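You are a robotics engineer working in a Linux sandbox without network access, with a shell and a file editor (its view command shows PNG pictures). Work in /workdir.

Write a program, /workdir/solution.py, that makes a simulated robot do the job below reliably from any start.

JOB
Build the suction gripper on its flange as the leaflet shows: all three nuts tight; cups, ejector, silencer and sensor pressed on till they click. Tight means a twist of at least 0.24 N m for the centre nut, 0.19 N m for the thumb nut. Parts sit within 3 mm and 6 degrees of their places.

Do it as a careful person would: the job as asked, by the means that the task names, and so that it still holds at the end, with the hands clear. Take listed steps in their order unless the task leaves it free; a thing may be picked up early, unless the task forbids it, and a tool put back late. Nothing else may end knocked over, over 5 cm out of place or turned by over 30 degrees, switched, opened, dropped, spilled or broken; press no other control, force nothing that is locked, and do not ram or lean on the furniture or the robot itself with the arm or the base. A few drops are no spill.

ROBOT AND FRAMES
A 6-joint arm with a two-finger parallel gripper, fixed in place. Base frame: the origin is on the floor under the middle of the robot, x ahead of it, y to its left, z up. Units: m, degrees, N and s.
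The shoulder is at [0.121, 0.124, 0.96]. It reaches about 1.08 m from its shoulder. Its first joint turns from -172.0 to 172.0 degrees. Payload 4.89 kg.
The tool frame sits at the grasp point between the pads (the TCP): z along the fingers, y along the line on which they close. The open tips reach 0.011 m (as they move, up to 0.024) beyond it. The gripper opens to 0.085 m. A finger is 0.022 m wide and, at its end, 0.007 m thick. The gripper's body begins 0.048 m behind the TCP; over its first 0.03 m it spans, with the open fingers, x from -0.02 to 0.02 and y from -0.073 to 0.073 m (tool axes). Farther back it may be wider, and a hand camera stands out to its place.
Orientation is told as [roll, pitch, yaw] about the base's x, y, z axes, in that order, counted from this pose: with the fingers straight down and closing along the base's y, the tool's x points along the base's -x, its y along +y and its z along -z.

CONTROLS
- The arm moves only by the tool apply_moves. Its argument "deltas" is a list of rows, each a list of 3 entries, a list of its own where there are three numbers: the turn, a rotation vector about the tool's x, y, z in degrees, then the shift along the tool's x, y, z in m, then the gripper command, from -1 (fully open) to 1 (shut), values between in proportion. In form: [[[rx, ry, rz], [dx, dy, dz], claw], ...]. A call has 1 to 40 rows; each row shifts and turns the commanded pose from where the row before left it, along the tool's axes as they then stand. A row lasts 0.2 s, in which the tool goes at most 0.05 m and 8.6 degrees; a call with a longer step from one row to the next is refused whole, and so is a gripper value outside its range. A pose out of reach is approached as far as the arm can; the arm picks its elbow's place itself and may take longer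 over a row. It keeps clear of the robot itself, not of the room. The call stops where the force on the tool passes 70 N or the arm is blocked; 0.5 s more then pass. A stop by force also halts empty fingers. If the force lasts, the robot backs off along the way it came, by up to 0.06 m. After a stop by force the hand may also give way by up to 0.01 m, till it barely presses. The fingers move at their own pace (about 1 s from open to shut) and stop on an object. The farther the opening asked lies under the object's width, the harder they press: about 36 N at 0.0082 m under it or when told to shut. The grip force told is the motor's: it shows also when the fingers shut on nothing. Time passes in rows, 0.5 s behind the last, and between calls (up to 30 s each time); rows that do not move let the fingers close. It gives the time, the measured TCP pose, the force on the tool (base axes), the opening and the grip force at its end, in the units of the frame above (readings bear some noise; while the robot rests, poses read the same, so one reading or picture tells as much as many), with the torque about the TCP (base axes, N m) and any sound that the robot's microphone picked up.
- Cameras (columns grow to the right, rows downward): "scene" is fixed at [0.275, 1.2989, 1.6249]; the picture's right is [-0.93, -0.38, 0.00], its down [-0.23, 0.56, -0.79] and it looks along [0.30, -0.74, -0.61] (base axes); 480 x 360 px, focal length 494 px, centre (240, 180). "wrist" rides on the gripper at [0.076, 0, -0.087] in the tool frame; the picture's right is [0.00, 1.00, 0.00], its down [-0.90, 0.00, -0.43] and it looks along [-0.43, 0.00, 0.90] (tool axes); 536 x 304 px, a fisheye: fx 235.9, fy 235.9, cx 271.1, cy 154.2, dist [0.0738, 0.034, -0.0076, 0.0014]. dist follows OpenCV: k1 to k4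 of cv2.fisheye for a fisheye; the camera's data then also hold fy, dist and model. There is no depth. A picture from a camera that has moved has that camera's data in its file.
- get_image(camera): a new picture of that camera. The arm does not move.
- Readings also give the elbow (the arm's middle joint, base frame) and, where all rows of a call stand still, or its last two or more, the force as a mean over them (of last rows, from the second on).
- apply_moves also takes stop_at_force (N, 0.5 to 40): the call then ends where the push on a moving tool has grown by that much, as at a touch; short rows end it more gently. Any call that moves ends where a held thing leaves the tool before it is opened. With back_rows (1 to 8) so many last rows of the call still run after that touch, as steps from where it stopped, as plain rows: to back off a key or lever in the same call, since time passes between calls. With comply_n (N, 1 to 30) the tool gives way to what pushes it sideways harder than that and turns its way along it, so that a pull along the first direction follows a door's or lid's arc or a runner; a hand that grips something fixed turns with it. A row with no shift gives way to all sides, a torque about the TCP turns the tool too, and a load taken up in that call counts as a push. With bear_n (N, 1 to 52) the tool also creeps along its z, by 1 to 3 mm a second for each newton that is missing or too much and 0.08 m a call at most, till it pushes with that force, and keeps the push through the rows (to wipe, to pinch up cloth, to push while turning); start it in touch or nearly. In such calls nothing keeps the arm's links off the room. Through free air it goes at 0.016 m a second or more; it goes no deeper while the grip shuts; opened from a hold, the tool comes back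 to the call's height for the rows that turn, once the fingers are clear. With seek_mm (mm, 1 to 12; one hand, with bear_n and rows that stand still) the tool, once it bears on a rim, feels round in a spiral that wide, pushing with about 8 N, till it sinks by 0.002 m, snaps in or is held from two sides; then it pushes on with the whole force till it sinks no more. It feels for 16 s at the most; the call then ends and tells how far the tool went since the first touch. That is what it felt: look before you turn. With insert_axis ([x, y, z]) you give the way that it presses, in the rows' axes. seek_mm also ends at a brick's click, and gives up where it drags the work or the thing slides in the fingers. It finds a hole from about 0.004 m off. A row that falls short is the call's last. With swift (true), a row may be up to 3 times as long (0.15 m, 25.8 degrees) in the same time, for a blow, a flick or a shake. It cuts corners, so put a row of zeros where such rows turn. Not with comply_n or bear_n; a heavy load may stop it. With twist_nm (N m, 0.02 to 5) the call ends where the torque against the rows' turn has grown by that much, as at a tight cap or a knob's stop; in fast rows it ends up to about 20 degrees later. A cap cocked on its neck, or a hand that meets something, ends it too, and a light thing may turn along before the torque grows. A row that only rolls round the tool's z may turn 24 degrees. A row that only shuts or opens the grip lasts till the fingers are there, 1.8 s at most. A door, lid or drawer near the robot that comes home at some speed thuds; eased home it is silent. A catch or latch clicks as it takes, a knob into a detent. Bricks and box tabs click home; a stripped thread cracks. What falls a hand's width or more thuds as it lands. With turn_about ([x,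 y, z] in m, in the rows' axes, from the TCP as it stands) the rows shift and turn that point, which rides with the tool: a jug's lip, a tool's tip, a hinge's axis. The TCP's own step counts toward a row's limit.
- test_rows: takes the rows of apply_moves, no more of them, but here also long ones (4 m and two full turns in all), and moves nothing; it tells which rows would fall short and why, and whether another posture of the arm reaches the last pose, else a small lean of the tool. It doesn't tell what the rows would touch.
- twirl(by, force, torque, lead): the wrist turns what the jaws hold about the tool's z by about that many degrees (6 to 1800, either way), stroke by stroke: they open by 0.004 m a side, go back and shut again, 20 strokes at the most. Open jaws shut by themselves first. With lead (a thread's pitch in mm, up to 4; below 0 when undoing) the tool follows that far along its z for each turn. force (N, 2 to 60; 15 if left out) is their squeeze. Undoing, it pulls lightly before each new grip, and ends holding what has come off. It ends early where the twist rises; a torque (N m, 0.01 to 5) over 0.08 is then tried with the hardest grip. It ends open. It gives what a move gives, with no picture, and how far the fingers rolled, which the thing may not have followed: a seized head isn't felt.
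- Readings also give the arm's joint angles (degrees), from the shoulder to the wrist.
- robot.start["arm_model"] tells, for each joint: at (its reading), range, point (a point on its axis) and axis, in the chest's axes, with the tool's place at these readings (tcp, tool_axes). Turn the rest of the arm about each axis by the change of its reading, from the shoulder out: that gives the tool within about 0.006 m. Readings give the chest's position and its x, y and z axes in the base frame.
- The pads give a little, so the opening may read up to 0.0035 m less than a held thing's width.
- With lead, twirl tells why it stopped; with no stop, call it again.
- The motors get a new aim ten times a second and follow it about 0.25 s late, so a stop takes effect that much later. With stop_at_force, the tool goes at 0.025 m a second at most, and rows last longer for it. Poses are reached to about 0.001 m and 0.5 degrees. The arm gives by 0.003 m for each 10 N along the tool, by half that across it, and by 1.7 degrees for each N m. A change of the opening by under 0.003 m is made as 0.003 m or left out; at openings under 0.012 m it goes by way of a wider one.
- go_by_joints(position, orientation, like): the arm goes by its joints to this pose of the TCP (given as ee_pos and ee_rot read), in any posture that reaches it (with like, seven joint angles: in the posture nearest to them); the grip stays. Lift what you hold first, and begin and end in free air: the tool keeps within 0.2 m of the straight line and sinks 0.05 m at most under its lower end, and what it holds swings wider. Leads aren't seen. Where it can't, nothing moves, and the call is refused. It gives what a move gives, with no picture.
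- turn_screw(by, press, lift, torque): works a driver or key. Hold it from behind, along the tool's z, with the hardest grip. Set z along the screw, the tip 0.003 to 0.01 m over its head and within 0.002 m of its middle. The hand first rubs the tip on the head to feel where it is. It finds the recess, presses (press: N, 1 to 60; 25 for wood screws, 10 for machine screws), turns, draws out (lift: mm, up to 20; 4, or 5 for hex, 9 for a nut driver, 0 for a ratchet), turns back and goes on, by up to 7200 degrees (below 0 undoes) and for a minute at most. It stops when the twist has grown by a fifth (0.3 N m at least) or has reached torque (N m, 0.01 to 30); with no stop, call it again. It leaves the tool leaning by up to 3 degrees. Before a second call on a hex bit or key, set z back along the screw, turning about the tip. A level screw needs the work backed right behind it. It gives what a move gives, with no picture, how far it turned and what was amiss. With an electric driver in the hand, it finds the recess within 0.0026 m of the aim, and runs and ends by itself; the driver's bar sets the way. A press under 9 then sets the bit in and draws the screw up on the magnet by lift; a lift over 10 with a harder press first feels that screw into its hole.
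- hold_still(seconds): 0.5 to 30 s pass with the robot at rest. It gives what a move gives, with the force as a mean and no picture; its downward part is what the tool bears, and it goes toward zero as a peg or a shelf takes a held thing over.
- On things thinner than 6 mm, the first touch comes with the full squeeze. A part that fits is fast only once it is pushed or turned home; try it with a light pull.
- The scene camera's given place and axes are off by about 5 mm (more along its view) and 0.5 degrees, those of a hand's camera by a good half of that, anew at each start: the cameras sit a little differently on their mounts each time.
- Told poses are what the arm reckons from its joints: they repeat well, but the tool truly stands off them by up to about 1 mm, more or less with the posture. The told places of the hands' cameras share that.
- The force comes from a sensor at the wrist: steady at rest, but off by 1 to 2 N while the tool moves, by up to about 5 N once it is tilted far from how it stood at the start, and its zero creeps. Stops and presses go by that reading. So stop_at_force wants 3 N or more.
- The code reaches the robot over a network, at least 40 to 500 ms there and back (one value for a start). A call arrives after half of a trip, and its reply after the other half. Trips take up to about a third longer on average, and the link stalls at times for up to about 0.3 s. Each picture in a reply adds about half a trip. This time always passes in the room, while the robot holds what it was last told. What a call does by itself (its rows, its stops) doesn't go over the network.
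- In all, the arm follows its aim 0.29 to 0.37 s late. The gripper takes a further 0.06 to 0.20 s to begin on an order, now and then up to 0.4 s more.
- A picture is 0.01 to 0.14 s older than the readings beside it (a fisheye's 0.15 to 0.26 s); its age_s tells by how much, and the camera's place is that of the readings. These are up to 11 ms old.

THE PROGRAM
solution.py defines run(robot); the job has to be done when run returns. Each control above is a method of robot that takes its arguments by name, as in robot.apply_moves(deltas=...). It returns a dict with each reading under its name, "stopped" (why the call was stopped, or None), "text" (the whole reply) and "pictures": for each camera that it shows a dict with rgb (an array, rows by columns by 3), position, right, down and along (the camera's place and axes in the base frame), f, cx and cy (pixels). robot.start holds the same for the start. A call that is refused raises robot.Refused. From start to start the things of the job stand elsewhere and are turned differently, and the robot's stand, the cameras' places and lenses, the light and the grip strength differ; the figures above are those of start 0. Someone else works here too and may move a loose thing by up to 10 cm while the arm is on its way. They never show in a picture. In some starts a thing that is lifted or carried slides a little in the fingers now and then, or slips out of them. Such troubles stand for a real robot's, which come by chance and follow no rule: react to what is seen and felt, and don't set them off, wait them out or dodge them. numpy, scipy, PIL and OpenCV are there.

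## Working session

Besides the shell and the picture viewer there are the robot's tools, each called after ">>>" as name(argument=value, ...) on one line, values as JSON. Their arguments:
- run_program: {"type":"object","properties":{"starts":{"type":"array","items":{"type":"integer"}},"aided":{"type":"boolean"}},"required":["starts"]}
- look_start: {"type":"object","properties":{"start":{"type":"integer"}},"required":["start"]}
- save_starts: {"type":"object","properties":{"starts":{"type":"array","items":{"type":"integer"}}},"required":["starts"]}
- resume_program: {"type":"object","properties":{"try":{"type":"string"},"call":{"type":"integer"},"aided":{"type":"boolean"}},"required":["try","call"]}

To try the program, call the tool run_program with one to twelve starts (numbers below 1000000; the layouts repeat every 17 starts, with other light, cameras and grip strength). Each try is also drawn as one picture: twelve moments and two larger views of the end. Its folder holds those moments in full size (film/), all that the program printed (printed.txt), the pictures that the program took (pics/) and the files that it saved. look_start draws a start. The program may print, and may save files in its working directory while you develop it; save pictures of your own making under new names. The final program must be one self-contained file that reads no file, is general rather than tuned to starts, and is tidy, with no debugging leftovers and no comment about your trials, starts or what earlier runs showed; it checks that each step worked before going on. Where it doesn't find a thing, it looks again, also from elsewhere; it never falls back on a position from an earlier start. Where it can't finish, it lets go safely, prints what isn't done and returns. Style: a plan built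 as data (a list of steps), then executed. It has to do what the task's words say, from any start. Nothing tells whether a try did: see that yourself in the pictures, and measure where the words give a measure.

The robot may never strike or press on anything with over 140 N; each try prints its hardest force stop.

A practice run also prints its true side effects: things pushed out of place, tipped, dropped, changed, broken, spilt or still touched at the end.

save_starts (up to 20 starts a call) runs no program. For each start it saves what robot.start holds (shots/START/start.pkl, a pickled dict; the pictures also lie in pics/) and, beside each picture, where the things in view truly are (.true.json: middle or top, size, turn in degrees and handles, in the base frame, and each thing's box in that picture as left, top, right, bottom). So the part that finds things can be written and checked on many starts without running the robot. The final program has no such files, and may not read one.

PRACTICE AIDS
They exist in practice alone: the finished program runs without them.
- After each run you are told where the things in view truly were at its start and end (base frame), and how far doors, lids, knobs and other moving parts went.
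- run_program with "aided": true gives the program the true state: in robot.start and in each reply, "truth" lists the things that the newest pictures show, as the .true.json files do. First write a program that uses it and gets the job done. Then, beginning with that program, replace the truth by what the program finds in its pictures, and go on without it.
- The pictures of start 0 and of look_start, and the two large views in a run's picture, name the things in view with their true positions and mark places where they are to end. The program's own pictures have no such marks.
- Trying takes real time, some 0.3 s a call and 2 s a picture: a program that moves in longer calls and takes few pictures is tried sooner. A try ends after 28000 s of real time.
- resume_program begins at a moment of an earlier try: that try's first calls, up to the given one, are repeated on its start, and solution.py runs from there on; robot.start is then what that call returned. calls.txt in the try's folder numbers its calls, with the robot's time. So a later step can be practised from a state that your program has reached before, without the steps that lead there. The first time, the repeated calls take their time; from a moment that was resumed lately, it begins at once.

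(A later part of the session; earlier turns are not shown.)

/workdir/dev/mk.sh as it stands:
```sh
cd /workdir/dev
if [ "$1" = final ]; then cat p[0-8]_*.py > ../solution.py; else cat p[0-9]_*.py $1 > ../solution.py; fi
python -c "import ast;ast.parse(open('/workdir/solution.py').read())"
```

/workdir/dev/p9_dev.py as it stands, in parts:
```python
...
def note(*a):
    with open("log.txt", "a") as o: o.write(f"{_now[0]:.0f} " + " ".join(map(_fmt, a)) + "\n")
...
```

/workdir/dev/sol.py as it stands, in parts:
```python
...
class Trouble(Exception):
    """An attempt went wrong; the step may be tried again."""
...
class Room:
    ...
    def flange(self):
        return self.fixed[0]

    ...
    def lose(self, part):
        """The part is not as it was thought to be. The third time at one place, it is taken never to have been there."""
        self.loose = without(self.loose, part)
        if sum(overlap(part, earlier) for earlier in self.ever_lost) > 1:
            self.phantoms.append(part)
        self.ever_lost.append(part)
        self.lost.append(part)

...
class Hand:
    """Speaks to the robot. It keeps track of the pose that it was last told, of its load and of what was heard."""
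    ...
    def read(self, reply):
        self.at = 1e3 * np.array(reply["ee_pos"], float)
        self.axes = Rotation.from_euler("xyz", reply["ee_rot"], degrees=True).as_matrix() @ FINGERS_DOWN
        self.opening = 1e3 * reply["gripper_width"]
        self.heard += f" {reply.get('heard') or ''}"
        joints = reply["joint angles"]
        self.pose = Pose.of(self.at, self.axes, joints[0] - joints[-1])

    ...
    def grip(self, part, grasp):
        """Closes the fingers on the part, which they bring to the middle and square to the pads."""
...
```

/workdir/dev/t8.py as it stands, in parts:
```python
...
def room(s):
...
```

>>> run_program(starts=[34,36,37,38,44,45])

```text
start 34: the program ran to its end; ended at 1373 s after 467 calls; force stops 0; side effects: none; picture: runs/019_start34/film.png
truly, at the start (base frame, m): dowel pin middle [0.7, 0.181, 0.754], turned 147.0 degrees; dowel pin middle [0.865, -0.019, 0.754], turned 108.0 degrees; gripper beam middle [0.83, 0.388, 0.757], turned -71.0 degrees; cross arm middle [0.794, 0.658, 0.762], turned -95.0 degrees; spacer sleeve middle [0.636, 0.681, 0.752], turned -73.0 degrees; spacer sleeve middle [0.705, 0.558, 0.752], turned 95.0 degrees; cross arm middle [0.609, 0.462, 0.762], turned 13.0 degrees; spacer sleeve middle [0.52, 0.364, 0.752], turned -28.0 degrees; spacer sleeve middle [0.945, 0.51, 0.752], turned -142.0 degrees; centre nut middle [0.531, 0.548, 0.751], turned -157.0 degrees; thumb nut middle [0.686, 0.459, 0.748], turned -33.0 degrees; suction cup middle [0.674, -0.073, 0.753], turned 176.0 degrees; suction cup middle [0.638, 0.0, 0.753], turned 65.0 degrees; thumb nut middle [0.805, 0.553, 0.748], turned -9.0 degrees; suction cup middle [0.592, 0.357, 0.753],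 turned -13.0 degrees; suction cup middle [0.558, 0.303, 0.753], turned -173.0 degrees
truly, at the end (base frame, m): gripper beam middle [0.685, 0.286, 0.801], turned -89.0 degrees; cross arm middle [0.687, 0.181, 0.817], turned -90.0 degrees; spacer sleeve middle [0.638, 0.181, 0.819], turned -113.0 degrees; spacer sleeve middle [0.634, 0.391, 0.819], turned 67.0 degrees; cross arm middle [0.683, 0.391, 0.817], turned -90.0 degrees; spacer sleeve middle [0.733, 0.391, 0.819], turned -54.0 degrees; spacer sleeve middle [0.737, 0.181, 0.819], turned -158.0 degrees; centre nut middle [0.685, 0.285, 0.811], turned 135.0 degrees; thumb nut middle [0.684, 0.391, 0.815], turned -143.0 degrees; suction cup middle [0.637, 0.181, 0.844], turned -165.0 degrees; suction cup middle [0.737, 0.181, 0.844], turned 79.0 degrees; thumb nut middle [0.687, 0.181, 0.815], turned -69.0 degrees; suction cup middle [0.633, 0.39, 0.844], turned -25.0 degrees; suction cup middle [0.733, 0.391, 0.844], turned 169.0 degrees; vacuum ejector middle [0.686, 0.226, 0.817], turned -90.0 degrees; silencer middle [0.686, 0.226, 0.84], turned 172.0 degrees
The gripper is built.

start 36: the program ran to its end; ended at 1476 s after 463 calls; force stops 0; side effects: none; picture: runs/019_start36/film.png
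truly, at the start (base frame, m): dowel pin middle [0.512, 0.073, 0.754], turned -97.0 degrees; dowel pin middle [0.476, 0.157, 0.754], turned 74.0 degrees; gripper beam middle [0.729, 0.209, 0.757], turned -100.0 degrees; cross arm middle [0.713, 0.433, 0.762], turned 64.0 degrees; spacer sleeve middle [0.71, 0.647, 0.752], turned -81.0 degrees; spacer sleeve middle [0.514, 0.45, 0.752], turned 162.0 degrees; cross arm middle [0.804, 0.524, 0.762], turned 85.0 degrees; spacer sleeve middle [0.676, 0.583, 0.752], turned -70.0 degrees; spacer sleeve middle [0.447, 0.323, 0.752], turned 11.0 degrees; centre nut middle [0.447, 0.47, 0.751], turned 167.0 degrees; thumb nut middle [0.594, 0.332, 0.748], turned 71.0 degrees; suction cup middle [0.789, -0.006, 0.753], turned -112.0 degrees; suction cup middle [0.798, 0.048, 0.753], turned -75.0 degrees; thumb nut middle [0.588, 0.392, 0.748], turned 110.0 degrees; suction cup middle [0.469, -0.156, 0.753], turned 83.0 degrees; suction cup middle [0.444, -0.02, 0.753], turned -117.0 degrees
truly, at the end (base frame, m): gripper beam middle [0.585, 0.235, 0.801], turned -91.0 degrees; cross arm middle [0.585, 0.341, 0.817], turned 89.0 degrees; spacer sleeve middle [0.534, 0.131, 0.819], turned -114.0 degrees; spacer sleeve middle [0.536, 0.341, 0.819], turned 128.0 degrees; cross arm middle [0.583, 0.131, 0.817], turned 90.0 degrees; spacer sleeve middle [0.633, 0.13, 0.819], turned -108.0 degrees; spacer sleeve middle [0.635, 0.34, 0.819], turned -22.0 degrees; centre nut middle [0.585, 0.235, 0.811], turned 97.0 degrees; thumb nut middle [0.584, 0.13, 0.815], turned 46.0 degrees; suction cup middle [0.633, 0.13, 0.844], turned -103.0 degrees; suction cup middle [0.635, 0.34, 0.844], turned -70.0 degrees; thumb nut middle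 [0.586, 0.34, 0.815], turned -20.0 degrees; suction cup middle [0.533, 0.131, 0.844], turned 136.0 degrees; suction cup middle [0.535, 0.341, 0.844], turned -96.0 degrees; vacuum ejector middle [0.584, 0.175, 0.817], turned 90.0 degrees; silencer middle [0.584, 0.175, 0.84], turned 173.0 degrees
right thumb nut: the thumb nut slipped out of the fingers
The gripper is built.

start 37: the program ran to its end; ended at 1614 s after 535 calls; force stops 0; side effects: none; picture: runs/019_start37/film.png
truly, at the start (base frame, m): dowel pin middle [0.535, 0.126, 0.754], turned -169.0 degrees; dowel pin middle [0.646, 0.178, 0.754], turned 72.0 degrees; gripper beam middle [0.451, 0.26, 0.757], turned 96.0 degrees; cross arm middle [0.77, 0.326, 0.762], turned -81.0 degrees; spacer sleeve middle [0.622, 0.385, 0.752], turned 119.0 degrees; spacer sleeve middle [0.573, 0.49, 0.752], turned -177.0 degrees; cross arm middle [0.686, 0.631, 0.762], turned 103.0 degrees; spacer sleeve middle [0.717, 0.556, 0.752], turned -116.0 degrees; spacer sleeve middle [0.524, 0.421, 0.752], turned -22.0 degrees; centre nut middle [0.581, 0.442, 0.751], turned 120.0 degrees; thumb nut middle [0.441, 0.454, 0.748], turned 81.0 degrees; suction cup middle [0.766, 0.246, 0.753], turned 19.0 degrees; suction cup middle [0.853, 0.006, 0.753], turned -113.0 degrees; thumb nut middle [0.431, 0.724, 0.748], turned 160.0 degrees; suction cup middle [0.637, -0.087, 0.753], turned -150.0 degrees; suction cup middle [0.622, 0.117, 0.753], turned -168.0 degrees
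truly, at the end (base frame, m): gripper beam middle [0.584, 0.284, 0.801], turned -91.0 degrees; cross arm middle [0.587, 0.39, 0.817], turned -91.0 degrees; spacer sleeve middle [0.537, 0.39, 0.819], turned 113.0 degrees; spacer sleeve middle [0.636, 0.389, 0.819], turned 156.0 degrees; cross arm middle [0.582, 0.179, 0.817], turned 89.0 degrees; spacer sleeve middle [0.532, 0.18, 0.819], turned -149.0 degrees; spacer sleeve middle [0.631, 0.178, 0.819], turned -71.0 degrees; centre nut middle [0.585, 0.285, 0.811], turned -3.0 degrees; thumb nut middle [0.586, 0.389, 0.815], turned -11.0 degrees; suction cup middle [0.637, 0.389, 0.844], turned 10.0 degrees; suction cup middle [0.532, 0.18, 0.844], turned -104.0 degrees; thumb nut middle [0.582, 0.179, 0.815], turned 81.0 degrees; suction cup middle [0.632, 0.179, 0.844], turned 148.0 degrees; suction cup middle [0.537, 0.391, 0.844], turned -163.0 degrees; vacuum ejector middle [0.583, 0.224, 0.817], turned -91.0 degrees; silencer middle [0.583, 0.224, 0.84], turned -56.0 degrees
far left sleeve: the sleeve went past its seat
far right cup: the cup slipped out of the fingers
The gripper is built.

start 38: the program ran to its end; ended at 1469 s after 554 calls; force stops 0; side effects: none; picture: runs/019_start38/film.png
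truly, at the start (base frame, m): dowel pin middle [0.575, 0.506, 0.754], turned -118.0 degrees; gripper beam middle [0.759, 0.414, 0.757], turned -72.0 degrees; cross arm middle [0.758, 0.77, 0.762], turned -132.0 degrees; spacer sleeve middle [0.445, 0.479, 0.752], turned -1.0 degrees; spacer sleeve middle [0.47, 0.366, 0.752], turned -146.0 degrees; cross arm middle [0.715, 0.619, 0.762], turned 134.0 degrees; spacer sleeve middle [0.519, 0.593, 0.752], turned -89.0 degrees; spacer sleeve middle [0.563, 0.643, 0.752], turned 44.0 degrees; centre nut middle [0.553, 0.703, 0.751], turned -148.0 degrees; thumb nut middle [0.466, 0.689, 0.748], turned -105.0 degrees; suction cup middle [0.562, 0.089, 0.753], turned -159.0 degrees; suction cup middle [0.646, 0.186, 0.753], turned -82.0 degrees; thumb nut middle [0.627, 0.473, 0.748], turned -131.0 degrees; suction cup middle [0.662, 0.286, 0.753], turned -117.0 degrees; suction cup middle [0.479, 0.006, 0.753], turned -88.0 degrees; vacuum ejector middle [0.488, 0.294, 0.757], turned -37.0 degrees
truly, at the end (base frame, m): gripper beam middle [0.584, 0.386, 0.801], turned -91.0 degrees; cross arm middle [0.582, 0.28, 0.817], turned -91.0 degrees; spacer sleeve middle [0.537, 0.491, 0.819], turned -39.0 degrees; spacer sleeve middle [0.637, 0.49, 0.819], turned -174.0 degrees; cross arm middle [0.587, 0.49, 0.817], turned 89.0 degrees; spacer sleeve middle [0.633, 0.279, 0.819], turned -132.0 degrees; spacer sleeve middle [0.533, 0.281, 0.819], turned 0.0 degrees; centre nut middle [0.585, 0.385, 0.811], turned 140.0 degrees; thumb nut middle [0.582, 0.281, 0.815], turned 171.0 degrees; suction cup middle [0.632, 0.279, 0.844], turned -154.0 degrees; suction cup middle [0.537, 0.491, 0.844], turned -87.0 degrees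; thumb nut middle [0.586, 0.491, 0.815], turned 111.0 degrees; suction cup middle [0.637, 0.49, 0.844], turned 4.0 degrees; suction cup middle [0.532, 0.281, 0.844], turned -72.0 degrees; vacuum ejector middle [0.583, 0.326, 0.817], turned 89.0 degrees; silencer middle [0.583, 0.326, 0.84], turned 93.0 degrees
far left cup: the cup slipped out of the fingers
ejector: the ejector slipped out of the fingers
The gripper is built.

start 44: the program ran to its end; ended at 1558 s after 581 calls; force stops 0; side effects: none; picture: runs/019_start44/film.png
truly, at the start (base frame, m): dowel pin middle [0.589, 0.221, 0.754], turned 170.0 degrees; gripper beam middle [0.813, 0.291, 0.757], turned 85.0 degrees; cross arm middle [0.732, 0.452, 0.762], turned 96.0 degrees; spacer sleeve middle [0.576, 0.456, 0.752], turned 135.0 degrees; spacer sleeve middle [0.716, 0.543, 0.752], turned 17.0 degrees; cross arm middle [0.479, 0.586, 0.762], turned 170.0 degrees; spacer sleeve middle [0.696, 0.724, 0.752], turned 13.0 degrees; spacer sleeve middle [0.654, 0.551, 0.752], turned 21.0 degrees; centre nut middle [0.507, 0.464, 0.751], turned -86.0 degrees; thumb nut middle [0.619, 0.503, 0.748], turned -61.0 degrees; suction cup middle [0.675, 0.04, 0.753], turned 6.0 degrees; suction cup middle [0.477, 0.353, 0.753], turned 160.0 degrees; thumb nut middle [0.533, 0.375, 0.748], turned 26.0 degrees; suction cup middle [0.746, 0.255, 0.753], turned -144.0 degrees; suction cup middle [0.56, 0.002, 0.753], turned -118.0 degrees; vacuum ejector middle [0.624, 0.425, 0.757], turned 27.0 degrees
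truly, at the end (base frame, m): gripper beam middle [0.636, 0.335, 0.801], turned -90.0 degrees; cross arm middle [0.637, 0.44, 0.817], turned 90.0 degrees; spacer sleeve middle [0.685, 0.23, 0.819], turned 95.0 degrees; spacer sleeve middle [0.587, 0.44, 0.819], turned -15.0 degrees; cross arm middle [0.635, 0.231, 0.817], turned 89.0 degrees; spacer sleeve middle [0.686, 0.439, 0.819], turned -12.0 degrees; centre nut middle [0.635, 0.334, 0.811], turned -135.0 degrees; thumb nut middle [0.635, 0.23, 0.815], turned 170.0 degrees; suction cup middle [0.685, 0.23, 0.844], turned 14.0 degrees; suction cup middle [0.687, 0.44, 0.844], turned 134.0 degrees; thumb nut middle [0.636, 0.44, 0.815], turned -11.0 degrees; suction cup middle [0.587, 0.44, 0.844], turned -155.0 degrees; suction cup middle [0.585, 0.231, 0.844], turned -103.0 degrees; vacuum ejector middle [0.635, 0.275, 0.817], turned 90.0 degrees; silencer middle [0.635, 0.275, 0.84], turned 4.0 degrees; part sensor middle [0.636, 0.395, 0.813], turned -63.0 degrees
right cross arm: the cross arm slipped out of the fingers
far right sleeve: the sleeve slipped out of the fingers
The gripper is built.

start 45: the program ran to its end; ended at 1298 s after 438 calls; force stops 0; side effects: none; picture: runs/019_start45/film.png
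truly, at the start (base frame, m): dowel pin middle [0.639, 0.197, 0.754], turned 160.0 degrees; dowel pin middle [0.602, 0.012, 0.754], turned 107.0 degrees; gripper beam middle [0.69, 0.307, 0.757], turned -93.0 degrees; cross arm middle [0.566, 0.58, 0.762], turned -41.0 degrees; spacer sleeve middle [0.462, 0.618, 0.752], turned 169.0 degrees; spacer sleeve middle [0.571, 0.468, 0.752], turned -114.0 degrees; cross arm middle [0.808, 0.283, 0.762], turned 167.0 degrees; spacer sleeve middle [0.54, 0.388, 0.752], turned 99.0 degrees; spacer sleeve middle [0.603, 0.408, 0.752], turned -141.0 degrees; centre nut middle [0.594, 0.116, 0.751], turned -113.0 degrees; thumb nut middle [0.792, 0.605, 0.748], turned 72.0 degrees; suction cup middle [0.566, 0.186, 0.753], turned 127.0 degrees; suction cup middle [0.46, 0.231, 0.753], turned -39.0 degrees; thumb nut middle [0.46, 0.35, 0.748], turned -112.0 degrees; suction cup middle [0.466, 0.035, 0.753], turned -177.0 degrees; suction cup middle [0.489, 0.175, 0.753], turned -77.0 degrees
truly, at the end (base frame, m): gripper beam middle [0.585, 0.285, 0.801], turned -90.0 degrees; cross arm middle [0.586, 0.18, 0.817], turned -89.0 degrees; spacer sleeve middle [0.535, 0.18, 0.819], turned 122.0 degrees; spacer sleeve middle [0.633, 0.39, 0.819], turned 157.0 degrees; cross arm middle [0.584, 0.389, 0.817], turned 90.0 degrees; spacer sleeve middle [0.635, 0.181, 0.819], turned 76.0 degrees; spacer sleeve middle [0.533, 0.389, 0.819], turned -168.0 degrees; centre nut middle [0.584, 0.285, 0.811], turned -81.0 degrees; thumb nut middle [0.586, 0.18, 0.815], turned 7.0 degrees; suction cup middle [0.636, 0.181, 0.844], turned 152.0 degrees; suction cup middle [0.634, 0.39, 0.844], turned -54.0 degrees; thumb nut middle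 [0.584, 0.39, 0.815], turned -160.0 degrees; suction cup middle [0.536, 0.18, 0.844], turned -162.0 degrees; suction cup middle [0.534, 0.389, 0.844], turned -81.0 degrees; vacuum ejector middle [0.586, 0.225, 0.817], turned 91.0 degrees; silencer middle [0.586, 0.225, 0.84], turned 87.0 degrees
The gripper is built.
```

```bash
cd /workdir; for s in 36 37 38 44; do echo "=== $s"; grep -n -E "PRINT" runs/019_start$s/log.txt | grep -v built | cut -d: -f1 | while read n; do awk -v n=$n 'NR>=n-5 && (NR<=n+16)' runs/019_start$s/log.txt | awk 'NR>6 && /STEP/ {exit} {print}' | cut -c1-135; echo --; done; done; grep -c snap runs/019_*/log.txt; grep -c "twist at the wrist rose" runs/019_*/log.txt
```

```text
=== 36
720 STEP right thumb nut
726   confirm thumb nut <thumb nut [596.5,466.6,739.5] t0> [0.1,0.3,0.] 0.36
734   grip thumb nut <G L0 c0> w 24.80 off [0.,-0.1,-0.1]
736     stopped stopped in row 4: the held thing left the tool; the commanded pose is now the measured one
736   LOSE <thumb nut [596.4,466.7,809.9] t1>
736 PRINT right thumb nut: the thumb nut slipped out of the fingers
736   RECOVER None
741   HUNT thumb nut [596.4,466.6,739.4] 200 200
769   rough [594.5,474.7,754.1] 139 0.63
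787   examined [593.9,472.7,747.4] 0 137:0.18 37:0.17 0:0.33 0:0.31 90:0.16 90:0.14 180:0.06
798   grip thumb nut <G L0 c0> w 24.50 off [0.4,-0.1,0.4]
807   lowered [0.6,-1.3,6.] w 24.10
872     twirl [-1.5,0.3,-1.7] w 36.40 F [-0.3,0.2,0.5] 1050.00 
934     twirl [0.2,-0.3,-2.2] w 35.30 F [0.2,0.8,0.5] 900.00 
967     twirl [0.5,0.,0.] w 35.30 F [0.2,1.1,0.4] 202.00 the twist at the wrist rose to
977   feel thumb nut 0.00 
981   measure cross arm [-0.7,0.4,0.] -0.38
--
=== 37
1032   feel thumb nut -0.30 
1037   measure cross arm [-0.,-0.1,0.] -0.22
1037 STEP far left sleeve
1044   confirm sleeve <sleeve [574.3,488.9,739.9] t0> [0.3,-0.5,0.] 0.75
1052   grip sleeve <G L0 c0> w 15.30 off [-0.6,0.,0.1]
1062 PRINT far left sleeve: the sleeve went past its seat
1062   RECOVER <sleeve [-0.6,-0.1,34.3] t180>
1066   set_down sleeve <P [735.2,342.9,774.2] y14 L-0>
1087   feel sleeve None 
1092   confirm sleeve <sleeve [736.1,342.9,739.9] t0> [0.5,-0.6,0.] 0.71
1099   grip sleeve <G L0 c0> w 14.70 off [0.2,-0.2,-0.5]
1108   lowered [0.3,0.5,-0.1] w 14.70
1120   feel sleeve -0.30 
--
1304   confirm cup <cup [637.3,-88.7,739.9] t0> [-0.1,0.6,0.] 0.81
1312   grip cup <G L0 c0> w 24.00 off [-0.2,-0.3,0.2]
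1316     heard thud
1316     stopped stopped in row 7: the held thing left the tool; the commanded pose is now the measured one
1316   LOSE <cup [633.3,176.9,862.3] t0>
1316 PRINT far right cup: the cup slipped out of the fingers
1316   RECOVER None
1326   feel cup None 
1326   HUNT cup [633.2,176.9,739.9] 200 200
1354   rough [690.9,217.8,753.2] 176 0.53
1371   examined [691.1,217.8,752.4] 180 180:0.35 18:0.00 0:0.11 0:0.09 78:0.12 180:0.50 180:0.49
1388   grip cup <G L28 c15> w 22.50 off [-0.1,-0.6,0.2]
1390   set_down cup <P [727.5,256.8,759.3] y82 L-62>
1407   confirm cup <cup [723.9,254.9,754.8] t90> [-3.3,-0.5,0.] 0.43
1416   grip cup <G L28 c16> w 24.30 off [0.3,-0.1,0.3]
1418   set_down cup <P [739.1,230.4,762.4] y-43 L-62>
1437   confirm cup <cup [721.1,247.6,739.9] t0> [-4.4,3.6,0.] 0.84
1445   grip cup <G L0 c0> w 24.00 off [-0.3,-0.5,0.2]
1458     heard snap
1458     seek [-1.,1.5,-9.] w 28.80 F [0.3,-3.5,1.]  stopped in row 3: it sank and 
1458   lowered [-0.5,2.3,-0.5] w 28.80
1468   feel cup 0.50 
--
=== 38
1049   confirm cup <cup [736.,242.7,740.1] t0> [0.1,0.5,0.] 0.79
1056   grip cup <G L0 c0> w 24.10 off [-0.4,0.1,0.5]
1059     heard thud
1059     stopped stopped in row 7: the held thing left the tool; the commanded pose is now the measured one
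1059   LOSE <cup [637.3,489.7,863.] t0>
1059 PRINT far left cup: the cup slipped out of the fingers
1059   RECOVER None
1069   feel cup None 
1069   HUNT cup [637.3,489.8,740.] 200 200
1090   rough [720.8,456.9,752.9] 174 0.53
1103   examined [721.2,456.6,752.5] 180 180:0.30 9:0.05 0:0.08 0:0.09 78:0.13 78:0.14 180:0.44 180:0.44
1113   grip cup <G L28 c14> w 23.10 off [0.4,0.6,0.5]
1115   set_down cup <P [721.5,401.9,759.4] y-65 L-62>
1132   confirm cup <cup [720.4,403.8,754.8] t90> [-1.,-0.2,0.] 0.45
1140   grip cup <G L28 c20> w 24.10 off [0.2,-0.2,0.3]
1141   set_down cup <P [723.1,397.7,762.6] y-66 L-62>
1157   confirm cup <cup [714.,419.9,740.1] t0> [-1.1,5.,0.] 0.80
1164   grip cup <G L0 c0> w 24.50 off [0.6,-0.3,-0.3]
1175     seek [-0.4,-1.1,-7.4] w 28.60 F [-1.4,-0.3,3.9]  stopped in row 3: it sank and 
1175   lowered [-0.2,-1.6,0.8] w 28.60
1177     bear28 [0.7,0.1,-2.1] w 28.60 F [-3.5,-1.7,27.5]  
1179     heard snap
--
1320 STEP ejector
1324   confirm ejector <ejector [445.3,212.9,740.1] t0> [-0.5,-1.1,0.] 0.68
1330   grip ejector <G L0 c0> w 27.90 off [0.7,-0.1,-0.5]
1332     stopped stopped in row 1: the held thing left the tool; the commanded pose is now the measured one
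1332   LOSE <ejector [445.2,213.3,812.3] t0>
1332 PRINT ejector: the ejector slipped out of the fingers
1332   RECOVER None
1344   feel ejector None 
1344   HUNT ejector [445.2,213.2,740.] 200 200
1366   rough [445.7,211.8,757.9] 10 0.46
1383   examined [445.6,212.,757.] 0 1:0.22 2:0.18 8:0.09 6:0.09 3:0.10 1:0.22 1:0.22 0:0.22 8:0.10 6:0.12 3:0.11 1:0.22 1:0.22 0:0.22 8
1396   grip ejector <G L0 c0> w 27.90 off [-0.8,0.3,-0.8]
1409     seek [-0.8,0.,-8.9] w 27.90 F [-0.9,0.,1.5]  stopped in row 3: it sank and 
1409   lowered [-0.7,1.1,0.8] w 27.90
1411     heard snap
1411     bear28 [-0.1,0.6,-1.] w 27.90 F [-7.3,-2.4,27.5]  
1420   feel ejector 0.30 
--
=== 44
556 STEP right cross arm
564   confirm cross arm <cross arm [477.8,586.6,739.8] t0> [0.,-0.4,0.] 0.80
570   grip cross arm <G L0 c0> w 21.90 off [-0.2,-0.2,0.]
572     stopped stopped in row 4: the held thing left the tool; the commanded pose is now the measured one
572   LOSE <cross arm [477.4,586.5,809.6] t0>
572 PRINT right cross arm: the cross arm slipped out of the fingers
572   RECOVER None
576   HUNT cross arm [477.4,586.5,739.8] 200 200
601   rough
601   survey 100
647   confirm cross arm <cross arm [476.6,587.4,739.8] t0> [0.,0.4,0.] 0.79
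653   grip cross arm <G L0 c0> w 21.90 off [0.2,0.2,-0.2]
671     seek [3.5,0.,-11.4] w 21.90 F [0.,-0.4,0.3]  stopped in row 3: it sank and 
671   lowered [4.1,0.4,-0.2] w 21.90
679   feel cross arm 0.01 
683   measure cross arm [2.7,0.3,0.] 0.21
--
1143   confirm sleeve <sleeve [543.6,616.5,739.9] t0> [-0.1,-0.3,0.] 0.62
1150   grip sleeve <G L0 c0> w 14.70 off [-0.,0.6,0.]
1154     heard thud
1154     stopped stopped in row 6: the held thing left the tool; the commanded pose is now the measured one
1154   LOSE <sleeve [584.4,505.1,862.1] t1>
1154 PRINT far right sleeve: the sleeve slipped out of the fingers
1154   RECOVER None
1165   feel sleeve None 
1165   HUNT sleeve [584.5,505.1,739.8] 200 200
1191   rough [710.2,679.4,754.5] 2 0.43
1199   examined [710.8,679.9,751.6] 0 0:0.30 180:0.28 0:0.45 0:0.40 90:0.10 90:0.10
1208   grip sleeve <G L8 c11> w 15.90 off [0.1,0.1,0.2]
1210   set_down sleeve <P [592.7,564.1,774.] y38 L8>
1222   confirm sleeve <sleeve [594.2,565.6,739.8] t0> [-0.6,1.1,0.] 0.68
1230   grip sleeve <G L0 c0> w 15.90 off [0.4,0.,-0.3]
1240   lowered [0.,-0.1,0.1] w 15.90
1249   feel sleeve -0.20 
--
runs/019_start34/log.txt:7
runs/019_start36/log.txt:7
runs/019_start37/log.txt:7
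runs/019_start38/log.txt:7
runs/019_start44/log.txt:7
runs/019_start45/log.txt:7
runs/019_start34/log.txt:3
runs/019_start36/log.txt:3
runs/019_start37/log.txt:3
runs/019_start38/log.txt:3
runs/019_start44/log.txt:3
runs/019_start45/log.txt:3
```

```bash
cd /workdir; cat > dev/f2.py <<'E'


import random as _random
_rng = _random.Random()
_P = 0.2
_state = {"seeded": False, "due": None}
_take, _call = Hand.take, Hand.call
def _take2(self, part, grasp):
    if not _state["seeded"]:
        _rng.seed(round(self.room.flange.origin[0] * 1000)); _state["seeded"] = True
    _state["due"] = None
    if _rng.random() < _P * (0.4 if _state.get("just") else 1):
        _state["due"] = _rng.choice([0, 1, 1, 1]), _rng.random()
    _state["just"] = False
    _state["n"] = 0
    return _take(self, part, grasp)
def _call2(self, control, free=False, **k):
    due = _state["due"]
    if due and self.load is not None and control == "apply_moves" and "stop_at_force" not in k and "bear_n" not in k and len(k["deltas"]) > 1:
        if _state["n"] == due[0]:
            _state["due"] = None; _state["just"] = True
            rows = k["deltas"]; i = len(rows) - 2 if due[0] == 0 else int(due[1] * len(rows))
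            claw = max(-1, 1 - 2 * (self.grasp.grip.width + 10) / 85)
            rows = [r if j < i else [r[0], r[1], claw] for j, r in enumerate(rows[:i + 5])]
            rows += [[[0, 0, 0], [0, 0, 0], claw]] * (i + 5 - len(rows))
            reply = self.robot.apply_moves(deltas=rows[:40]); self.read(reply)
            self.aim_at, self.aim_axes = self.at, self.axes
            note("  DROP", self.held)
            fallen, self.load = self.held, None
            self.room.lose(fallen)
            raise Trouble(f"the {fallen.kind} slipped out of the fingers (forced)")
        _state["n"] += 1
    return _call(self, control, free, **k)
Hand.take, Hand.call = _take2, _call2
E
sh dev/mk.sh f2.py
```

```text
(no output)
```

>>> run_program(starts=[35,39,40,41,42,43,46,47])

```text
start 35: the program ran to its end; ended at 1620 s after 582 calls; force stops 0; side effects: none; picture: runs/020_start35/film.png
truly, at the start (base frame, m): dowel pin middle [0.864, -0.043, 0.754], turned 12.0 degrees; gripper beam middle [0.74, 0.377, 0.757], turned 92.0 degrees; cross arm middle [0.595, 0.464, 0.762], turned -96.0 degrees; spacer sleeve middle [0.679, 0.37, 0.752], turned -117.0 degrees; spacer sleeve middle [0.561, 0.387, 0.752], turned -66.0 degrees; cross arm middle [0.741, 0.567, 0.762], turned -109.0 degrees; spacer sleeve middle [0.502, 0.398, 0.752], turned -89.0 degrees; spacer sleeve middle [0.451, 0.557, 0.752], turned -30.0 degrees; centre nut middle [0.577, 0.663, 0.751], turned -35.0 degrees; thumb nut middle [0.485, 0.633, 0.748], turned -121.0 degrees; suction cup middle [0.508, 0.333, 0.753], turned 120.0 degrees; suction cup middle [0.508, -0.028, 0.753], turned -74.0 degrees; thumb nut middle [0.483, 0.491, 0.748], turned 102.0 degrees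; suction cup middle [0.506, 0.085, 0.753], turned 3.0 degrees; suction cup middle [0.611, 0.169, 0.753], turned 16.0 degrees; vacuum ejector middle [0.589, -0.064, 0.757], turned -104.0 degrees
truly, at the end (base frame, m): dowel pin middle [0.636, 0.307, 0.784], turned -100.0 degrees; dowel pin middle [0.635, 0.263, 0.784], turned 119.0 degrees; gripper beam middle [0.636, 0.285, 0.801], turned -91.0 degrees; cross arm middle [0.637, 0.39, 0.817], turned 88.0 degrees; spacer sleeve middle [0.634, 0.524, 0.752], turned -58.0 degrees; spacer sleeve middle [0.505, 0.264, 0.752], turned -81.0 degrees; cross arm middle [0.634, 0.18, 0.817], turned -92.0 degrees; spacer sleeve middle [0.45, 0.378, 0.747], turned -58.0 degrees; spacer sleeve middle [0.451, 0.557, 0.752], turned -30.0 degrees; centre nut middle [0.635, 0.285, 0.811], turned -102.0 degrees; thumb nut middle [0.485, 0.633, 0.748], turned -121.0 degrees; suction cup middle [0.508, 0.333, 0.753], turned 120.0 degrees; suction cup middle [0.508, -0.028, 0.753], turned -74.0 degrees; thumb nut middle [0.851, 0.458, 0.748], turned 119.0 degrees; suction cup middle [0.506, 0.085, 0.753], turned 3.0 degrees; suction cup middle [0.625, 0.063, 0.753], turned 0.0 degrees
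beam: the sleeve slipped out of the fingers
left cross arm: the cross arm slipped out of the fingers (forced)
left thumb nut: the thumb nut slipped out of the fingers
left thumb nut: the thumb nut slipped out of the fingers (forced)
left thumb nut: the thumb nut slipped out of the fingers (forced)
left thumb nut: the thumb nut slipped out of the fingers (forced)
left thumb nut: the thumb nut slipped out of the fingers
left thumb nut: the thumb nut slipped out of the fingers (forced)
Stopped (GiveUp): all attempts at the left thumb nut failed.
Not done: left thumb nut, right thumb nut, far left sleeve, near left sleeve, far right sleeve, near right sleeve, far left cup, near left cup, far right cup, near right cup, sensor, ejector, silencer

start 39: the program ran to its end; ended at 1267 s after 423 calls; force stops 0; side effects: none; picture: runs/020_start39/film.png
truly, at the start (base frame, m): dowel pin middle [0.196, -0.675, 0.754], turned -53.0 degrees; dowel pin middle [0.304, -0.485, 0.754], turned -7.0 degrees; gripper beam middle [0.57, -0.63, 0.757], turned -134.0 degrees; cross arm middle [0.603, -0.184, 0.762], turned -25.0 degrees; spacer sleeve middle [0.416, -0.431, 0.752], turned -65.0 degrees; spacer sleeve middle [0.697, -0.151, 0.752], turned -116.0 degrees; cross arm middle [0.675, -0.453, 0.762], turned 49.0 degrees; spacer sleeve middle [0.571, -0.371, 0.752], turned 171.0 degrees; spacer sleeve middle [0.864, -0.304, 0.752], turned -17.0 degrees; centre nut middle [0.64, -0.263, 0.751], turned 142.0 degrees; thumb nut middle [0.403, -0.378, 0.748], turned 76.0 degrees; suction cup middle [0.38, -0.6, 0.753], turned -52.0 degrees; suction cup middle [0.44, -0.789, 0.753], turned -177.0 degrees; thumb nut middle [0.739, -0.432, 0.748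], turned -10.0 degrees; suction cup middle [0.26, -0.783, 0.753], turned -129.0 degrees; suction cup middle [0.258, -0.573, 0.753], turned -42.0 degrees
truly, at the end (base frame, m): dowel pin middle [0.458, -0.509, 0.784], turned -91.0 degrees; gripper beam middle [0.473, -0.493, 0.801], turned -135.0 degrees; cross arm middle [0.399, -0.567, 0.817], turned 45.0 degrees; spacer sleeve middle [0.582, -0.456, 0.819], turned -75.0 degrees; spacer sleeve middle [0.434, -0.602, 0.819], turned -136.0 degrees; cross arm middle [0.548, -0.42, 0.817], turned 45.0 degrees; spacer sleeve middle [0.513, -0.385, 0.819], turned 83.0 degrees; spacer sleeve middle [0.364, -0.532, 0.819], turned -31.0 degrees; centre nut middle [0.474, -0.493, 0.811], turned -50.0 degrees; thumb nut middle [0.548, -0.419, 0.815], turned 62.0 degrees; suction cup middle [0.513, -0.384, 0.844], turned -30.0 degrees; suction cup middle [0.434, -0.603, 0.844], turned -149.0 degrees; thumb nut middle [0.399, -0.567, 0.815], turned -56.0 degrees; suction cup middle [0.364, -0.531, 0.844], turned -90.0 degrees; suction cup middle [0.583, -0.456, 0.844], turned -4.0 degrees; vacuum ejector middle [0.431, -0.536, 0.817], turned -135.0 degrees
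The gripper is built.

start 40: the program ran to its end; ended at 2223 s after 831 calls; force stops 0; side effects: none; picture: runs/020_start40/film.png
truly, at the start (base frame, m): dowel pin middle [0.586, 0.147, 0.754], turned -163.0 degrees; dowel pin middle [0.649, -0.023, 0.754], turned 83.0 degrees; gripper beam middle [0.785, 0.326, 0.757], turned -86.0 degrees; cross arm middle [0.665, 0.519, 0.762], turned -12.0 degrees; spacer sleeve middle [0.632, 0.426, 0.752], turned -61.0 degrees; spacer sleeve middle [0.507, 0.346, 0.752], turned 82.0 degrees; cross arm middle [0.757, 0.6, 0.762], turned -15.0 degrees; spacer sleeve middle [0.515, 0.401, 0.752], turned -8.0 degrees; spacer sleeve middle [0.798, 0.723, 0.752], turned 147.0 degrees; centre nut middle [0.588, 0.712, 0.751], turned -129.0 degrees; thumb nut middle [0.577, 0.523, 0.748], turned -23.0 degrees; suction cup middle [0.516, 0.193, 0.753], turned -132.0 degrees; suction cup middle [0.586, 0.093, 0.753], turned -126.0 degrees; thumb nut middle [0.58, 0.446, 0.748], turned 94.0 degrees; suction cup middle [0.574, 0.025, 0.753], turned 139.0 degrees; suction cup middle [0.648, 0.028, 0.753], turned 30.0 degrees
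truly, at the end (base frame, m): gripper beam middle [0.632, 0.334, 0.807], turned -91.0 degrees; cross arm middle [0.637, 0.44, 0.823], turned -91.0 degrees; spacer sleeve middle [0.563, 0.545, 0.752], turned -50.0 degrees; spacer sleeve middle [0.588, 0.441, 0.83], turned 113.0 degrees; cross arm middle [0.632, 0.229, 0.823], turned -91.0 degrees; spacer sleeve middle [0.687, 0.438, 0.819], turned -35.0 degrees; spacer sleeve middle [0.798, 0.723, 0.752], turned 147.0 degrees; centre nut middle [0.634, 0.335, 0.816], turned 159.0 degrees; thumb nut middle [0.636, 0.439, 0.82], turned -99.0 degrees; suction cup middle [0.516, 0.193, 0.753], turned -132.0 degrees; suction cup middle [0.586, 0.093, 0.753], turned -126.0 degrees; thumb nut middle [0.632, 0.229, 0.821], turned 82.0 degrees; suction cup middle [0.574, 0.025, 0.753], turned 139.0 degrees; suction cup middle [0.648, 0.028, 0.753], turned 30.0 degrees; vacuum ejector middle [0.847, 0.374, 0.757], turned 80.0 degrees; silencer middle [0.86, 0.168, 0.752], turned -105.0 degrees
beam: the thumb nut slipped out of the fingers (forced)
far left sleeve: the sleeve slipped out of the fingers (forced)
near left sleeve: the sleeve slipped out of the fingers (forced)
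near left sleeve: the sleeve slipped out of the fingers (forced)
near left sleeve: the sleeve does not find its seat
Stopped (GiveUp): all attempts at the near left sleeve failed.
Not done: near left sleeve, far right sleeve, near right sleeve, far left cup, near left cup, far right cup, near right cup, sensor, ejector, silencer

start 41: the program ran to its end; ended at 1955 s after 790 calls; force stops 0; side effects: none; picture: runs/020_start41/film.png
truly, at the start (base frame, m): dowel pin middle [0.567, -0.505, 0.754], turned -150.0 degrees; dowel pin middle [0.6, -0.347, 0.754], turned -25.0 degrees; gripper beam middle [0.827, -0.174, 0.757], turned -90.0 degrees; cross arm middle [0.679, 0.141, 0.762], turned -3.0 degrees; spacer sleeve middle [0.767, -0.197, 0.752], turned 162.0 degrees; spacer sleeve middle [0.638, -0.029, 0.752], turned -157.0 degrees; cross arm middle [0.513, 0.04, 0.762], turned -172.0 degrees; spacer sleeve middle [0.783, -0.068, 0.752], turned 74.0 degrees; spacer sleeve middle [0.872, 0.155, 0.752], turned 127.0 degrees; centre nut middle [0.578, 0.164, 0.751], turned 97.0 degrees; thumb nut middle [0.576, 0.021, 0.748], turned 147.0 degrees; suction cup middle [0.503, -0.221, 0.753], turned -28.0 degrees; suction cup middle [0.517, -0.308, 0.753], turned -173.0 degrees; thumb nut middle [0.464, -0.149, 0.748], turned 175.0 degrees; suction cup middle [0.749, -0.262, 0.753], turned -37.0 degrees; suction cup middle [0.577, -0.441, 0.753], turned -159.0 degrees
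truly, at the end (base frame, m): gripper beam middle [0.635, -0.165, 0.801], turned -90.0 degrees; cross arm middle [0.636, -0.27, 0.817], turned -90.0 degrees; spacer sleeve middle [0.684, -0.06, 0.819], turned 158.0 degrees; spacer sleeve middle [0.686, -0.269, 0.819], turned -136.0 degrees; cross arm middle [0.634, -0.06, 0.817], turned -90.0 degrees; spacer sleeve middle [0.584, -0.06, 0.819], turned 106.0 degrees; spacer sleeve middle [0.586, -0.269, 0.819], turned 140.0 degrees; centre nut middle [0.634, -0.166, 0.811], turned 67.0 degrees; thumb nut middle [0.634, -0.06, 0.815], turned 56.0 degrees; suction cup middle [0.684, -0.06, 0.844], turned 14.0 degrees; suction cup middle [0.584, -0.06, 0.844], turned -65.0 degrees; thumb nut middle [0.635, -0.27, 0.815], turned 57.0 degrees; suction cup middle [0.686, -0.269, 0.844], turned 8.0 degrees; suction cup middle [0.586, -0.27, 0.844], turned -105.0 degrees; vacuum ejector middle [0.635, -0.225, 0.817], turned 91.0 degrees; silencer middle [0.635, -0.225, 0.84], turned -179.0 degrees
beam: the beam slipped out of the fingers (forced)
left thumb nut: the thumb nut slipped out of the fingers (forced)
right thumb nut: the thumb nut slipped out of the fingers (forced)
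near right sleeve: the sleeve slipped out of the fingers (forced)
sensor: the sensor slipped out of the fingers (forced)
silencer: the silencer slipped out of the fingers (forced)
silencer: the silencer slipped out of the fingers (forced)
The gripper is built.

start 42: the program ran to its end; ended at 1775 s after 702 calls; force stops 0; side effects: gr ejector on the floor; picture: runs/020_start42/film.png
truly, at the start (base frame, m): dowel pin middle [0.429, 0.108, 0.754], turned 164.0 degrees; dowel pin middle [0.684, 0.246, 0.754], turned -31.0 degrees; gripper beam middle [0.729, 0.222, 0.757], turned -90.0 degrees; cross arm middle [0.622, 0.511, 0.762], turned 91.0 degrees; spacer sleeve middle [0.488, 0.31, 0.752], turned 10.0 degrees; spacer sleeve middle [0.56, 0.321, 0.752], turned -54.0 degrees; cross arm middle [0.639, 0.39, 0.762], turned 76.0 degrees; spacer sleeve middle [0.649, 0.462, 0.752], turned -95.0 degrees; spacer sleeve middle [0.82, 0.502, 0.752], turned -113.0 degrees; centre nut middle [0.66, 0.092, 0.751], turned 34.0 degrees; thumb nut middle [0.514, 0.471, 0.748], turned 154.0 degrees; suction cup middle [0.582, 0.074, 0.753], turned -90.0 degrees; suction cup middle [0.518, 0.125, 0.753], turned 115.0 degrees; thumb nut middle [0.539, 0.569, 0.748], turned -162.0 degrees; suction cup middle [0.784, 0.0, 0.753], turned 94.0 degrees; suction cup middle [0.485, 0.253, 0.753], turned 148.0 degrees
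truly, at the end (base frame, m): gripper beam middle [0.583, 0.235, 0.801], turned -90.0 degrees; cross arm middle [0.583, 0.131, 0.817], turned 90.0 degrees; spacer sleeve middle [0.633, 0.34, 0.819], turned 123.0 degrees; spacer sleeve middle [0.533, 0.34, 0.819], turned -113.0 degrees; cross arm middle [0.583, 0.34, 0.817], turned 90.0 degrees; spacer sleeve middle [0.632, 0.131, 0.819], turned -123.0 degrees; spacer sleeve middle [0.533, 0.131, 0.819], turned -166.0 degrees; centre nut middle [0.584, 0.235, 0.811], turned 13.0 degrees; thumb nut middle [0.583, 0.34, 0.815], turned 83.0 degrees; suction cup middle [0.633, 0.131, 0.844], turned -9.0 degrees; suction cup middle [0.533, 0.34, 0.844], turned 121.0 degrees; thumb nut middle [0.583, 0.13, 0.815], turned 128.0 degrees; suction cup middle [0.533, 0.131, 0.844], turned 98.0 degrees; suction cup middle [0.633, 0.34, 0.844], turned 126.0 degrees; vacuum ejector middle [0.195, -0.165, 0.014], turned 14.0 degrees; silencer middle [0.499, -0.01, 0.752], turned 82.0 degrees
right pin: the pin slipped out of the fingers (forced)
left cross arm: the cross arm slipped out of the fingers (forced)
near right cup: the cup slipped out of the fingers (forced)
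ejector: the ejector slipped out of the fingers
Stopped (GiveUp): no ejector was found.
Not done: ejector, silencer

start 43: the program ran to its end; ended at 279 s after 180 calls; force stops 0; side effects: none; picture: runs/020_start43/film.png
truly, at the start (base frame, m): dowel pin middle [0.544, -0.051, 0.754], turned -101.0 degrees; gripper beam middle [0.717, 0.479, 0.757], turned -92.0 degrees; cross arm middle [0.519, 0.664, 0.762], turned -13.0 degrees; spacer sleeve middle [0.451, 0.465, 0.752], turned -7.0 degrees; spacer sleeve middle [0.575, 0.532, 0.752], turned 20.0 degrees; cross arm middle [0.691, 0.705, 0.762], turned 55.0 degrees; spacer sleeve middle [0.486, 0.372, 0.752], turned 10.0 degrees; spacer sleeve middle [0.422, 0.582, 0.752], turned -155.0 degrees; centre nut middle [0.636, 0.504, 0.751], turned -31.0 degrees; thumb nut middle [0.433, 0.384, 0.748], turned 153.0 degrees; suction cup middle [0.651, 0.437, 0.753], turned -46.0 degrees; suction cup middle [0.429, 0.144, 0.753], turned 120.0 degrees; thumb nut middle [0.494, 0.486, 0.748], turned -96.0 degrees; suction cup middle [0.491, -0.045, 0.753], turned 142.0 degrees; suction cup middle [0.877, 0.14, 0.753], turned -9.0 degrees; vacuum ejector middle [0.712, 0.216, 0.757], turned -67.0 degrees
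truly, at the end (base frame, m): gripper beam middle [0.714, 0.479, 0.757], turned -91.0 degrees; cross arm middle [0.519, 0.664, 0.762], turned -13.0 degrees; spacer sleeve middle [0.451, 0.465, 0.752], turned -7.0 degrees; spacer sleeve middle [0.575, 0.532, 0.752], turned 20.0 degrees; cross arm middle [0.691, 0.705, 0.762], turned 55.0 degrees; spacer sleeve middle [0.486, 0.372, 0.752], turned 10.0 degrees; spacer sleeve middle [0.422, 0.582, 0.752], turned -155.0 degrees; centre nut middle [0.636, 0.504, 0.751], turned -31.0 degrees; thumb nut middle [0.433, 0.384, 0.748], turned 153.0 degrees; suction cup middle [0.651, 0.437, 0.753], turned -46.0 degrees; suction cup middle [0.429, 0.144, 0.753], turned 120.0 degrees; thumb nut middle [0.494, 0.486, 0.748], turned -96.0 degrees; suction cup middle [0.491, -0.045, 0.753], turned 142.0 degrees; suction cup middle [0.877, 0.14, 0.753], turned -9.0 degrees; vacuum ejector middle [0.712, 0.216, 0.757], turned -67.0 degrees; silencer middle [0.765, 0.145, 0.752], turned -126.0 degrees
Stopped (GiveUp): no pin was found.
Not done: left pin, right pin, beam, centre nut, left cross arm, right cross arm, left thumb nut, right thumb nut, far left sleeve, near left sleeve, far right sleeve, near right sleeve, far left cup, near left cup, far right cup, near right cup, sensor, ejector, silencer

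start 46: the program ran to its end; ended at 1850 s after 804 calls; force stops 0; side effects: gr ejector on the floor; picture: runs/020_start46/film.png
truly, at the start (base frame, m): dowel pin middle [0.725, 0.163, 0.754], turned -5.0 degrees; gripper beam middle [0.803, 0.254, 0.757], turned -91.0 degrees; cross arm middle [0.65, 0.476, 0.762], turned 180.0 degrees; spacer sleeve middle [0.64, 0.177, 0.752], turned -97.0 degrees; spacer sleeve middle [0.798, 0.437, 0.752], turned -32.0 degrees; cross arm middle [0.608, 0.619, 0.762], turned 51.0 degrees; spacer sleeve middle [0.753, 0.537, 0.752], turned 76.0 degrees; spacer sleeve middle [0.895, 0.538, 0.752], turned -128.0 degrees; centre nut middle [0.492, 0.566, 0.751], turned 31.0 degrees; thumb nut middle [0.71, 0.389, 0.748], turned 90.0 degrees; suction cup middle [0.509, 0.376, 0.753], turned 66.0 degrees; suction cup middle [0.696, 0.105, 0.753], turned 34.0 degrees; thumb nut middle [0.526, 0.445, 0.748], turned 29.0 degrees; suction cup middle [0.856, 0.149, 0.753], turned -168.0 degrees; suction cup middle [0.615, 0.096, 0.753], turned -147.0 degrees; vacuum ejector middle [0.564, 0.199, 0.757], turned -180.0 degrees
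truly, at the end (base frame, m): gripper beam middle [0.635, 0.284, 0.801], turned -89.0 degrees; cross arm middle [0.633, 0.388, 0.817], turned 91.0 degrees; spacer sleeve middle [0.583, 0.388, 0.819], turned -121.0 degrees; spacer sleeve middle [0.683, 0.389, 0.819], turned -54.0 degrees; cross arm middle [0.636, 0.179, 0.817], turned 90.0 degrees; spacer sleeve middle [0.686, 0.179, 0.819], turned 48.0 degrees; spacer sleeve middle [0.587, 0.178, 0.819], turned -136.0 degrees; centre nut middle [0.635, 0.285, 0.811], turned -45.0 degrees; thumb nut middle [0.636, 0.179, 0.815], turned -7.0 degrees; suction cup middle [0.683, 0.389, 0.844], turned 56.0 degrees; suction cup middle [0.686, 0.18, 0.844], turned 80.0 degrees; thumb nut middle [0.634, 0.389, 0.815], turned 54.0 degrees; suction cup middle [0.586, 0.179, 0.844], turned -167.0 degrees; suction cup middle [0.583, 0.388, 0.844], turned 158.0 degrees; part sensor middle [0.634, 0.344, 0.813], turned -177.0 degrees; blue tray middle [0.655, 0.85, 0.752], turned -90.0 degrees
left pin: the pin slipped out of the fingers (forced)
beam: the ejector slipped out of the fingers (forced)
right cross arm: the cross arm slipped out of the fingers (forced)
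left thumb nut: the thumb nut slipped out of the fingers (forced)
near right sleeve: the sleeve slipped out of the fingers (forced)
ejector: the ejector slipped out of the fingers (forced)
Stopped (GiveUp): no ejector was found.
Not done: ejector, silencer

start 47: the program ran to its end; ended at 1753 s after 617 calls; force stops 0; side effects: none; picture: runs/020_start47/film.png
truly, at the start (base frame, m): dowel pin middle [0.786, 0.195, 0.754], turned 32.0 degrees; dowel pin middle [0.568, -0.062, 0.754], turned 34.0 degrees; gripper beam middle [0.845, 0.216, 0.757], turned 84.0 degrees; cross arm middle [0.72, 0.492, 0.762], turned -105.0 degrees; spacer sleeve middle [0.652, 0.323, 0.752], turned 117.0 degrees; spacer sleeve middle [0.821, 0.392, 0.752], turned 79.0 degrees; cross arm middle [0.55, 0.402, 0.762], turned -85.0 degrees; spacer sleeve middle [0.595, 0.32, 0.752], turned 12.0 degrees; spacer sleeve middle [0.607, 0.494, 0.752], turned 10.0 degrees; centre nut middle [0.866, 0.573, 0.751], turned 86.0 degrees; thumb nut middle [0.682, 0.424, 0.748], turned -72.0 degrees; suction cup middle [0.892, 0.036, 0.753], turned -90.0 degrees; suction cup middle [0.693, 0.118, 0.753], turned -174.0 degrees; thumb nut middle [0.626, 0.055, 0.748], turned -90.0 degrees; suction cup middle [0.693, -0.054, 0.753], turned 131.0 degrees; suction cup middle [0.565, 0.053, 0.753], turned 39.0 degrees
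truly, at the end (base frame, m): gripper beam middle [0.683, 0.235, 0.801], turned -90.0 degrees; cross arm middle [0.683, 0.13, 0.817], turned -89.0 degrees; spacer sleeve middle [0.733, 0.34, 0.819], turned 70.0 degrees; spacer sleeve middle [0.733, 0.131, 0.819], turned 75.0 degrees; cross arm middle [0.683, 0.34, 0.817], turned -89.0 degrees; spacer sleeve middle [0.634, 0.339, 0.819], turned 22.0 degrees; spacer sleeve middle [0.633, 0.129, 0.819], turned -22.0 degrees; centre nut middle [0.684, 0.234, 0.811], turned 45.0 degrees; thumb nut middle [0.684, 0.34, 0.815], turned -53.0 degrees; suction cup middle [0.733, 0.13, 0.844], turned -81.0 degrees; suction cup middle [0.633, 0.339, 0.844], turned -147.0 degrees; thumb nut middle [0.683, 0.13, 0.815], turned 6.0 degrees; suction cup middle [0.633, 0.129, 0.844], turned 148.0 degrees; suction cup middle [0.733, 0.34, 0.844], turned 49.0 degrees; vacuum ejector middle [0.683, 0.175, 0.817], turned 90.0 degrees; silencer middle [0.683, 0.175, 0.84], turned 45.0 degrees
beam: the cup slipped out of the fingers (forced)
beam: the sleeve slipped out of the fingers (forced)
silencer: the silencer slipped out of the fingers
The gripper is built.
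```

```bash
cd /workdir; cut -c1-150 runs/020_start43/log.txt; echo; for s in 42 46; do echo == $s; tail -22 runs/020_start$s/log.txt | cut -c1-140; done
```

```text
24   survey
60 flange <flange [583.2,335.1,739.7] t0> [2.,1.8,-0.6,-0.1,-0.2,-0.2] {'beam': 1, 'cross arm': 1, 'centre nut': 1, 'cup': 2, 'pin': 2}
60 STEP left pin
60   survey 100
101   HUNT pin [583.1,395.1,739.7] 540 340
155   rough [912.5,422.6,746.4] 92 0.57 [843.9,436.2,808.2] 159 0.45 [788.,442.8,830.4] 51 0.44 [902.2,465.2,817.] 88 0.39
187   examined None None 92:0.00 88:0.00 0:0.00 0:0.00 90:0.00 90:0.00
200   examined None None 159:0.00 21:0.00 0:0.00 0:0.00 90:0.00 90:0.00
212   examined None None 52:0.00 129:0.00 90:0.00
223   examined None None 88:0.01 92:0.01
223   survey
261 PRINT Stopped (GiveUp): no pin was found.
261 PRINT Not done: left pin, right pin, beam, centre nut, left cross arm, right cross arm, left thumb nut, right thumb nut, far left sleeve, near lef
261   RECOVER None

== 42
1581     heard snap
1581     bear28 [1.2,-0.5,-8.] w 16.10 F [-4.,-5.,21.8]  
1590   feel sensor 0.20 
1590 STEP ejector
1595   confirm ejector <ejector [440.8,-28.5,739.8] t0> [0.3,0.4,0.] 0.75
1602   grip ejector <G L0 c0> w 28.10 off [1.,0.3,0.]
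1606     heard thud, thud
1606     stopped stopped in row 5: the held thing left the tool; the commanded pose is now the measured one
1606   LOSE <ejector [458.1,-3.5,883.1] t0>
1606 PRINT ejector: the ejector slipped out of the fingers
1606   RECOVER None
1608     heard thud
1619   feel ejector None 
1619   HUNT ejector [458.1,-3.4,739.8] 200 200
1643   rough
1643   survey 100
1676   HUNT ejector [643.9,236.2,739.8] 540 340
1718   rough
1718   survey
1768 PRINT Stopped (GiveUp): no ejector was found.
1768 PRINT Not done: ejector, silencer
1768   RECOVER None
== 46
1662   lowered [-0.,-0.7,1.] w 16.00
1664     heard snap
1664     bear28 [1.,0.4,-9.4] w 16.00 F [-1.8,0.5,21.1]  
1674   feel sensor 0.30 
1674 STEP ejector
1680   confirm ejector <ejector [517.7,242.3,739.7] t0> [-0.,-0.1,0.] 0.76
1687   grip ejector <G L0 c1> w 28.00 off [-0.4,0.5,-0.6]
1692     heard thud, thud
1692   DROP <ejector [576.9,233.,857.8] t0>
1692   LOSE <ejector [576.9,233.,857.8] t0>
1692 PRINT ejector: the ejector slipped out of the fingers (forced)
1692   RECOVER None
1704   feel ejector None 
1704   HUNT ejector [577.,233.1,739.7] 200 200
1729   rough
1729   survey 100
1757   HUNT ejector [693.6,285.1,739.7] 540 340
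1796   rough
1796   survey
1844 PRINT Stopped (GiveUp): no ejector was found.
1844 PRINT Not done: ejector, silencer
1844   RECOVER None
```

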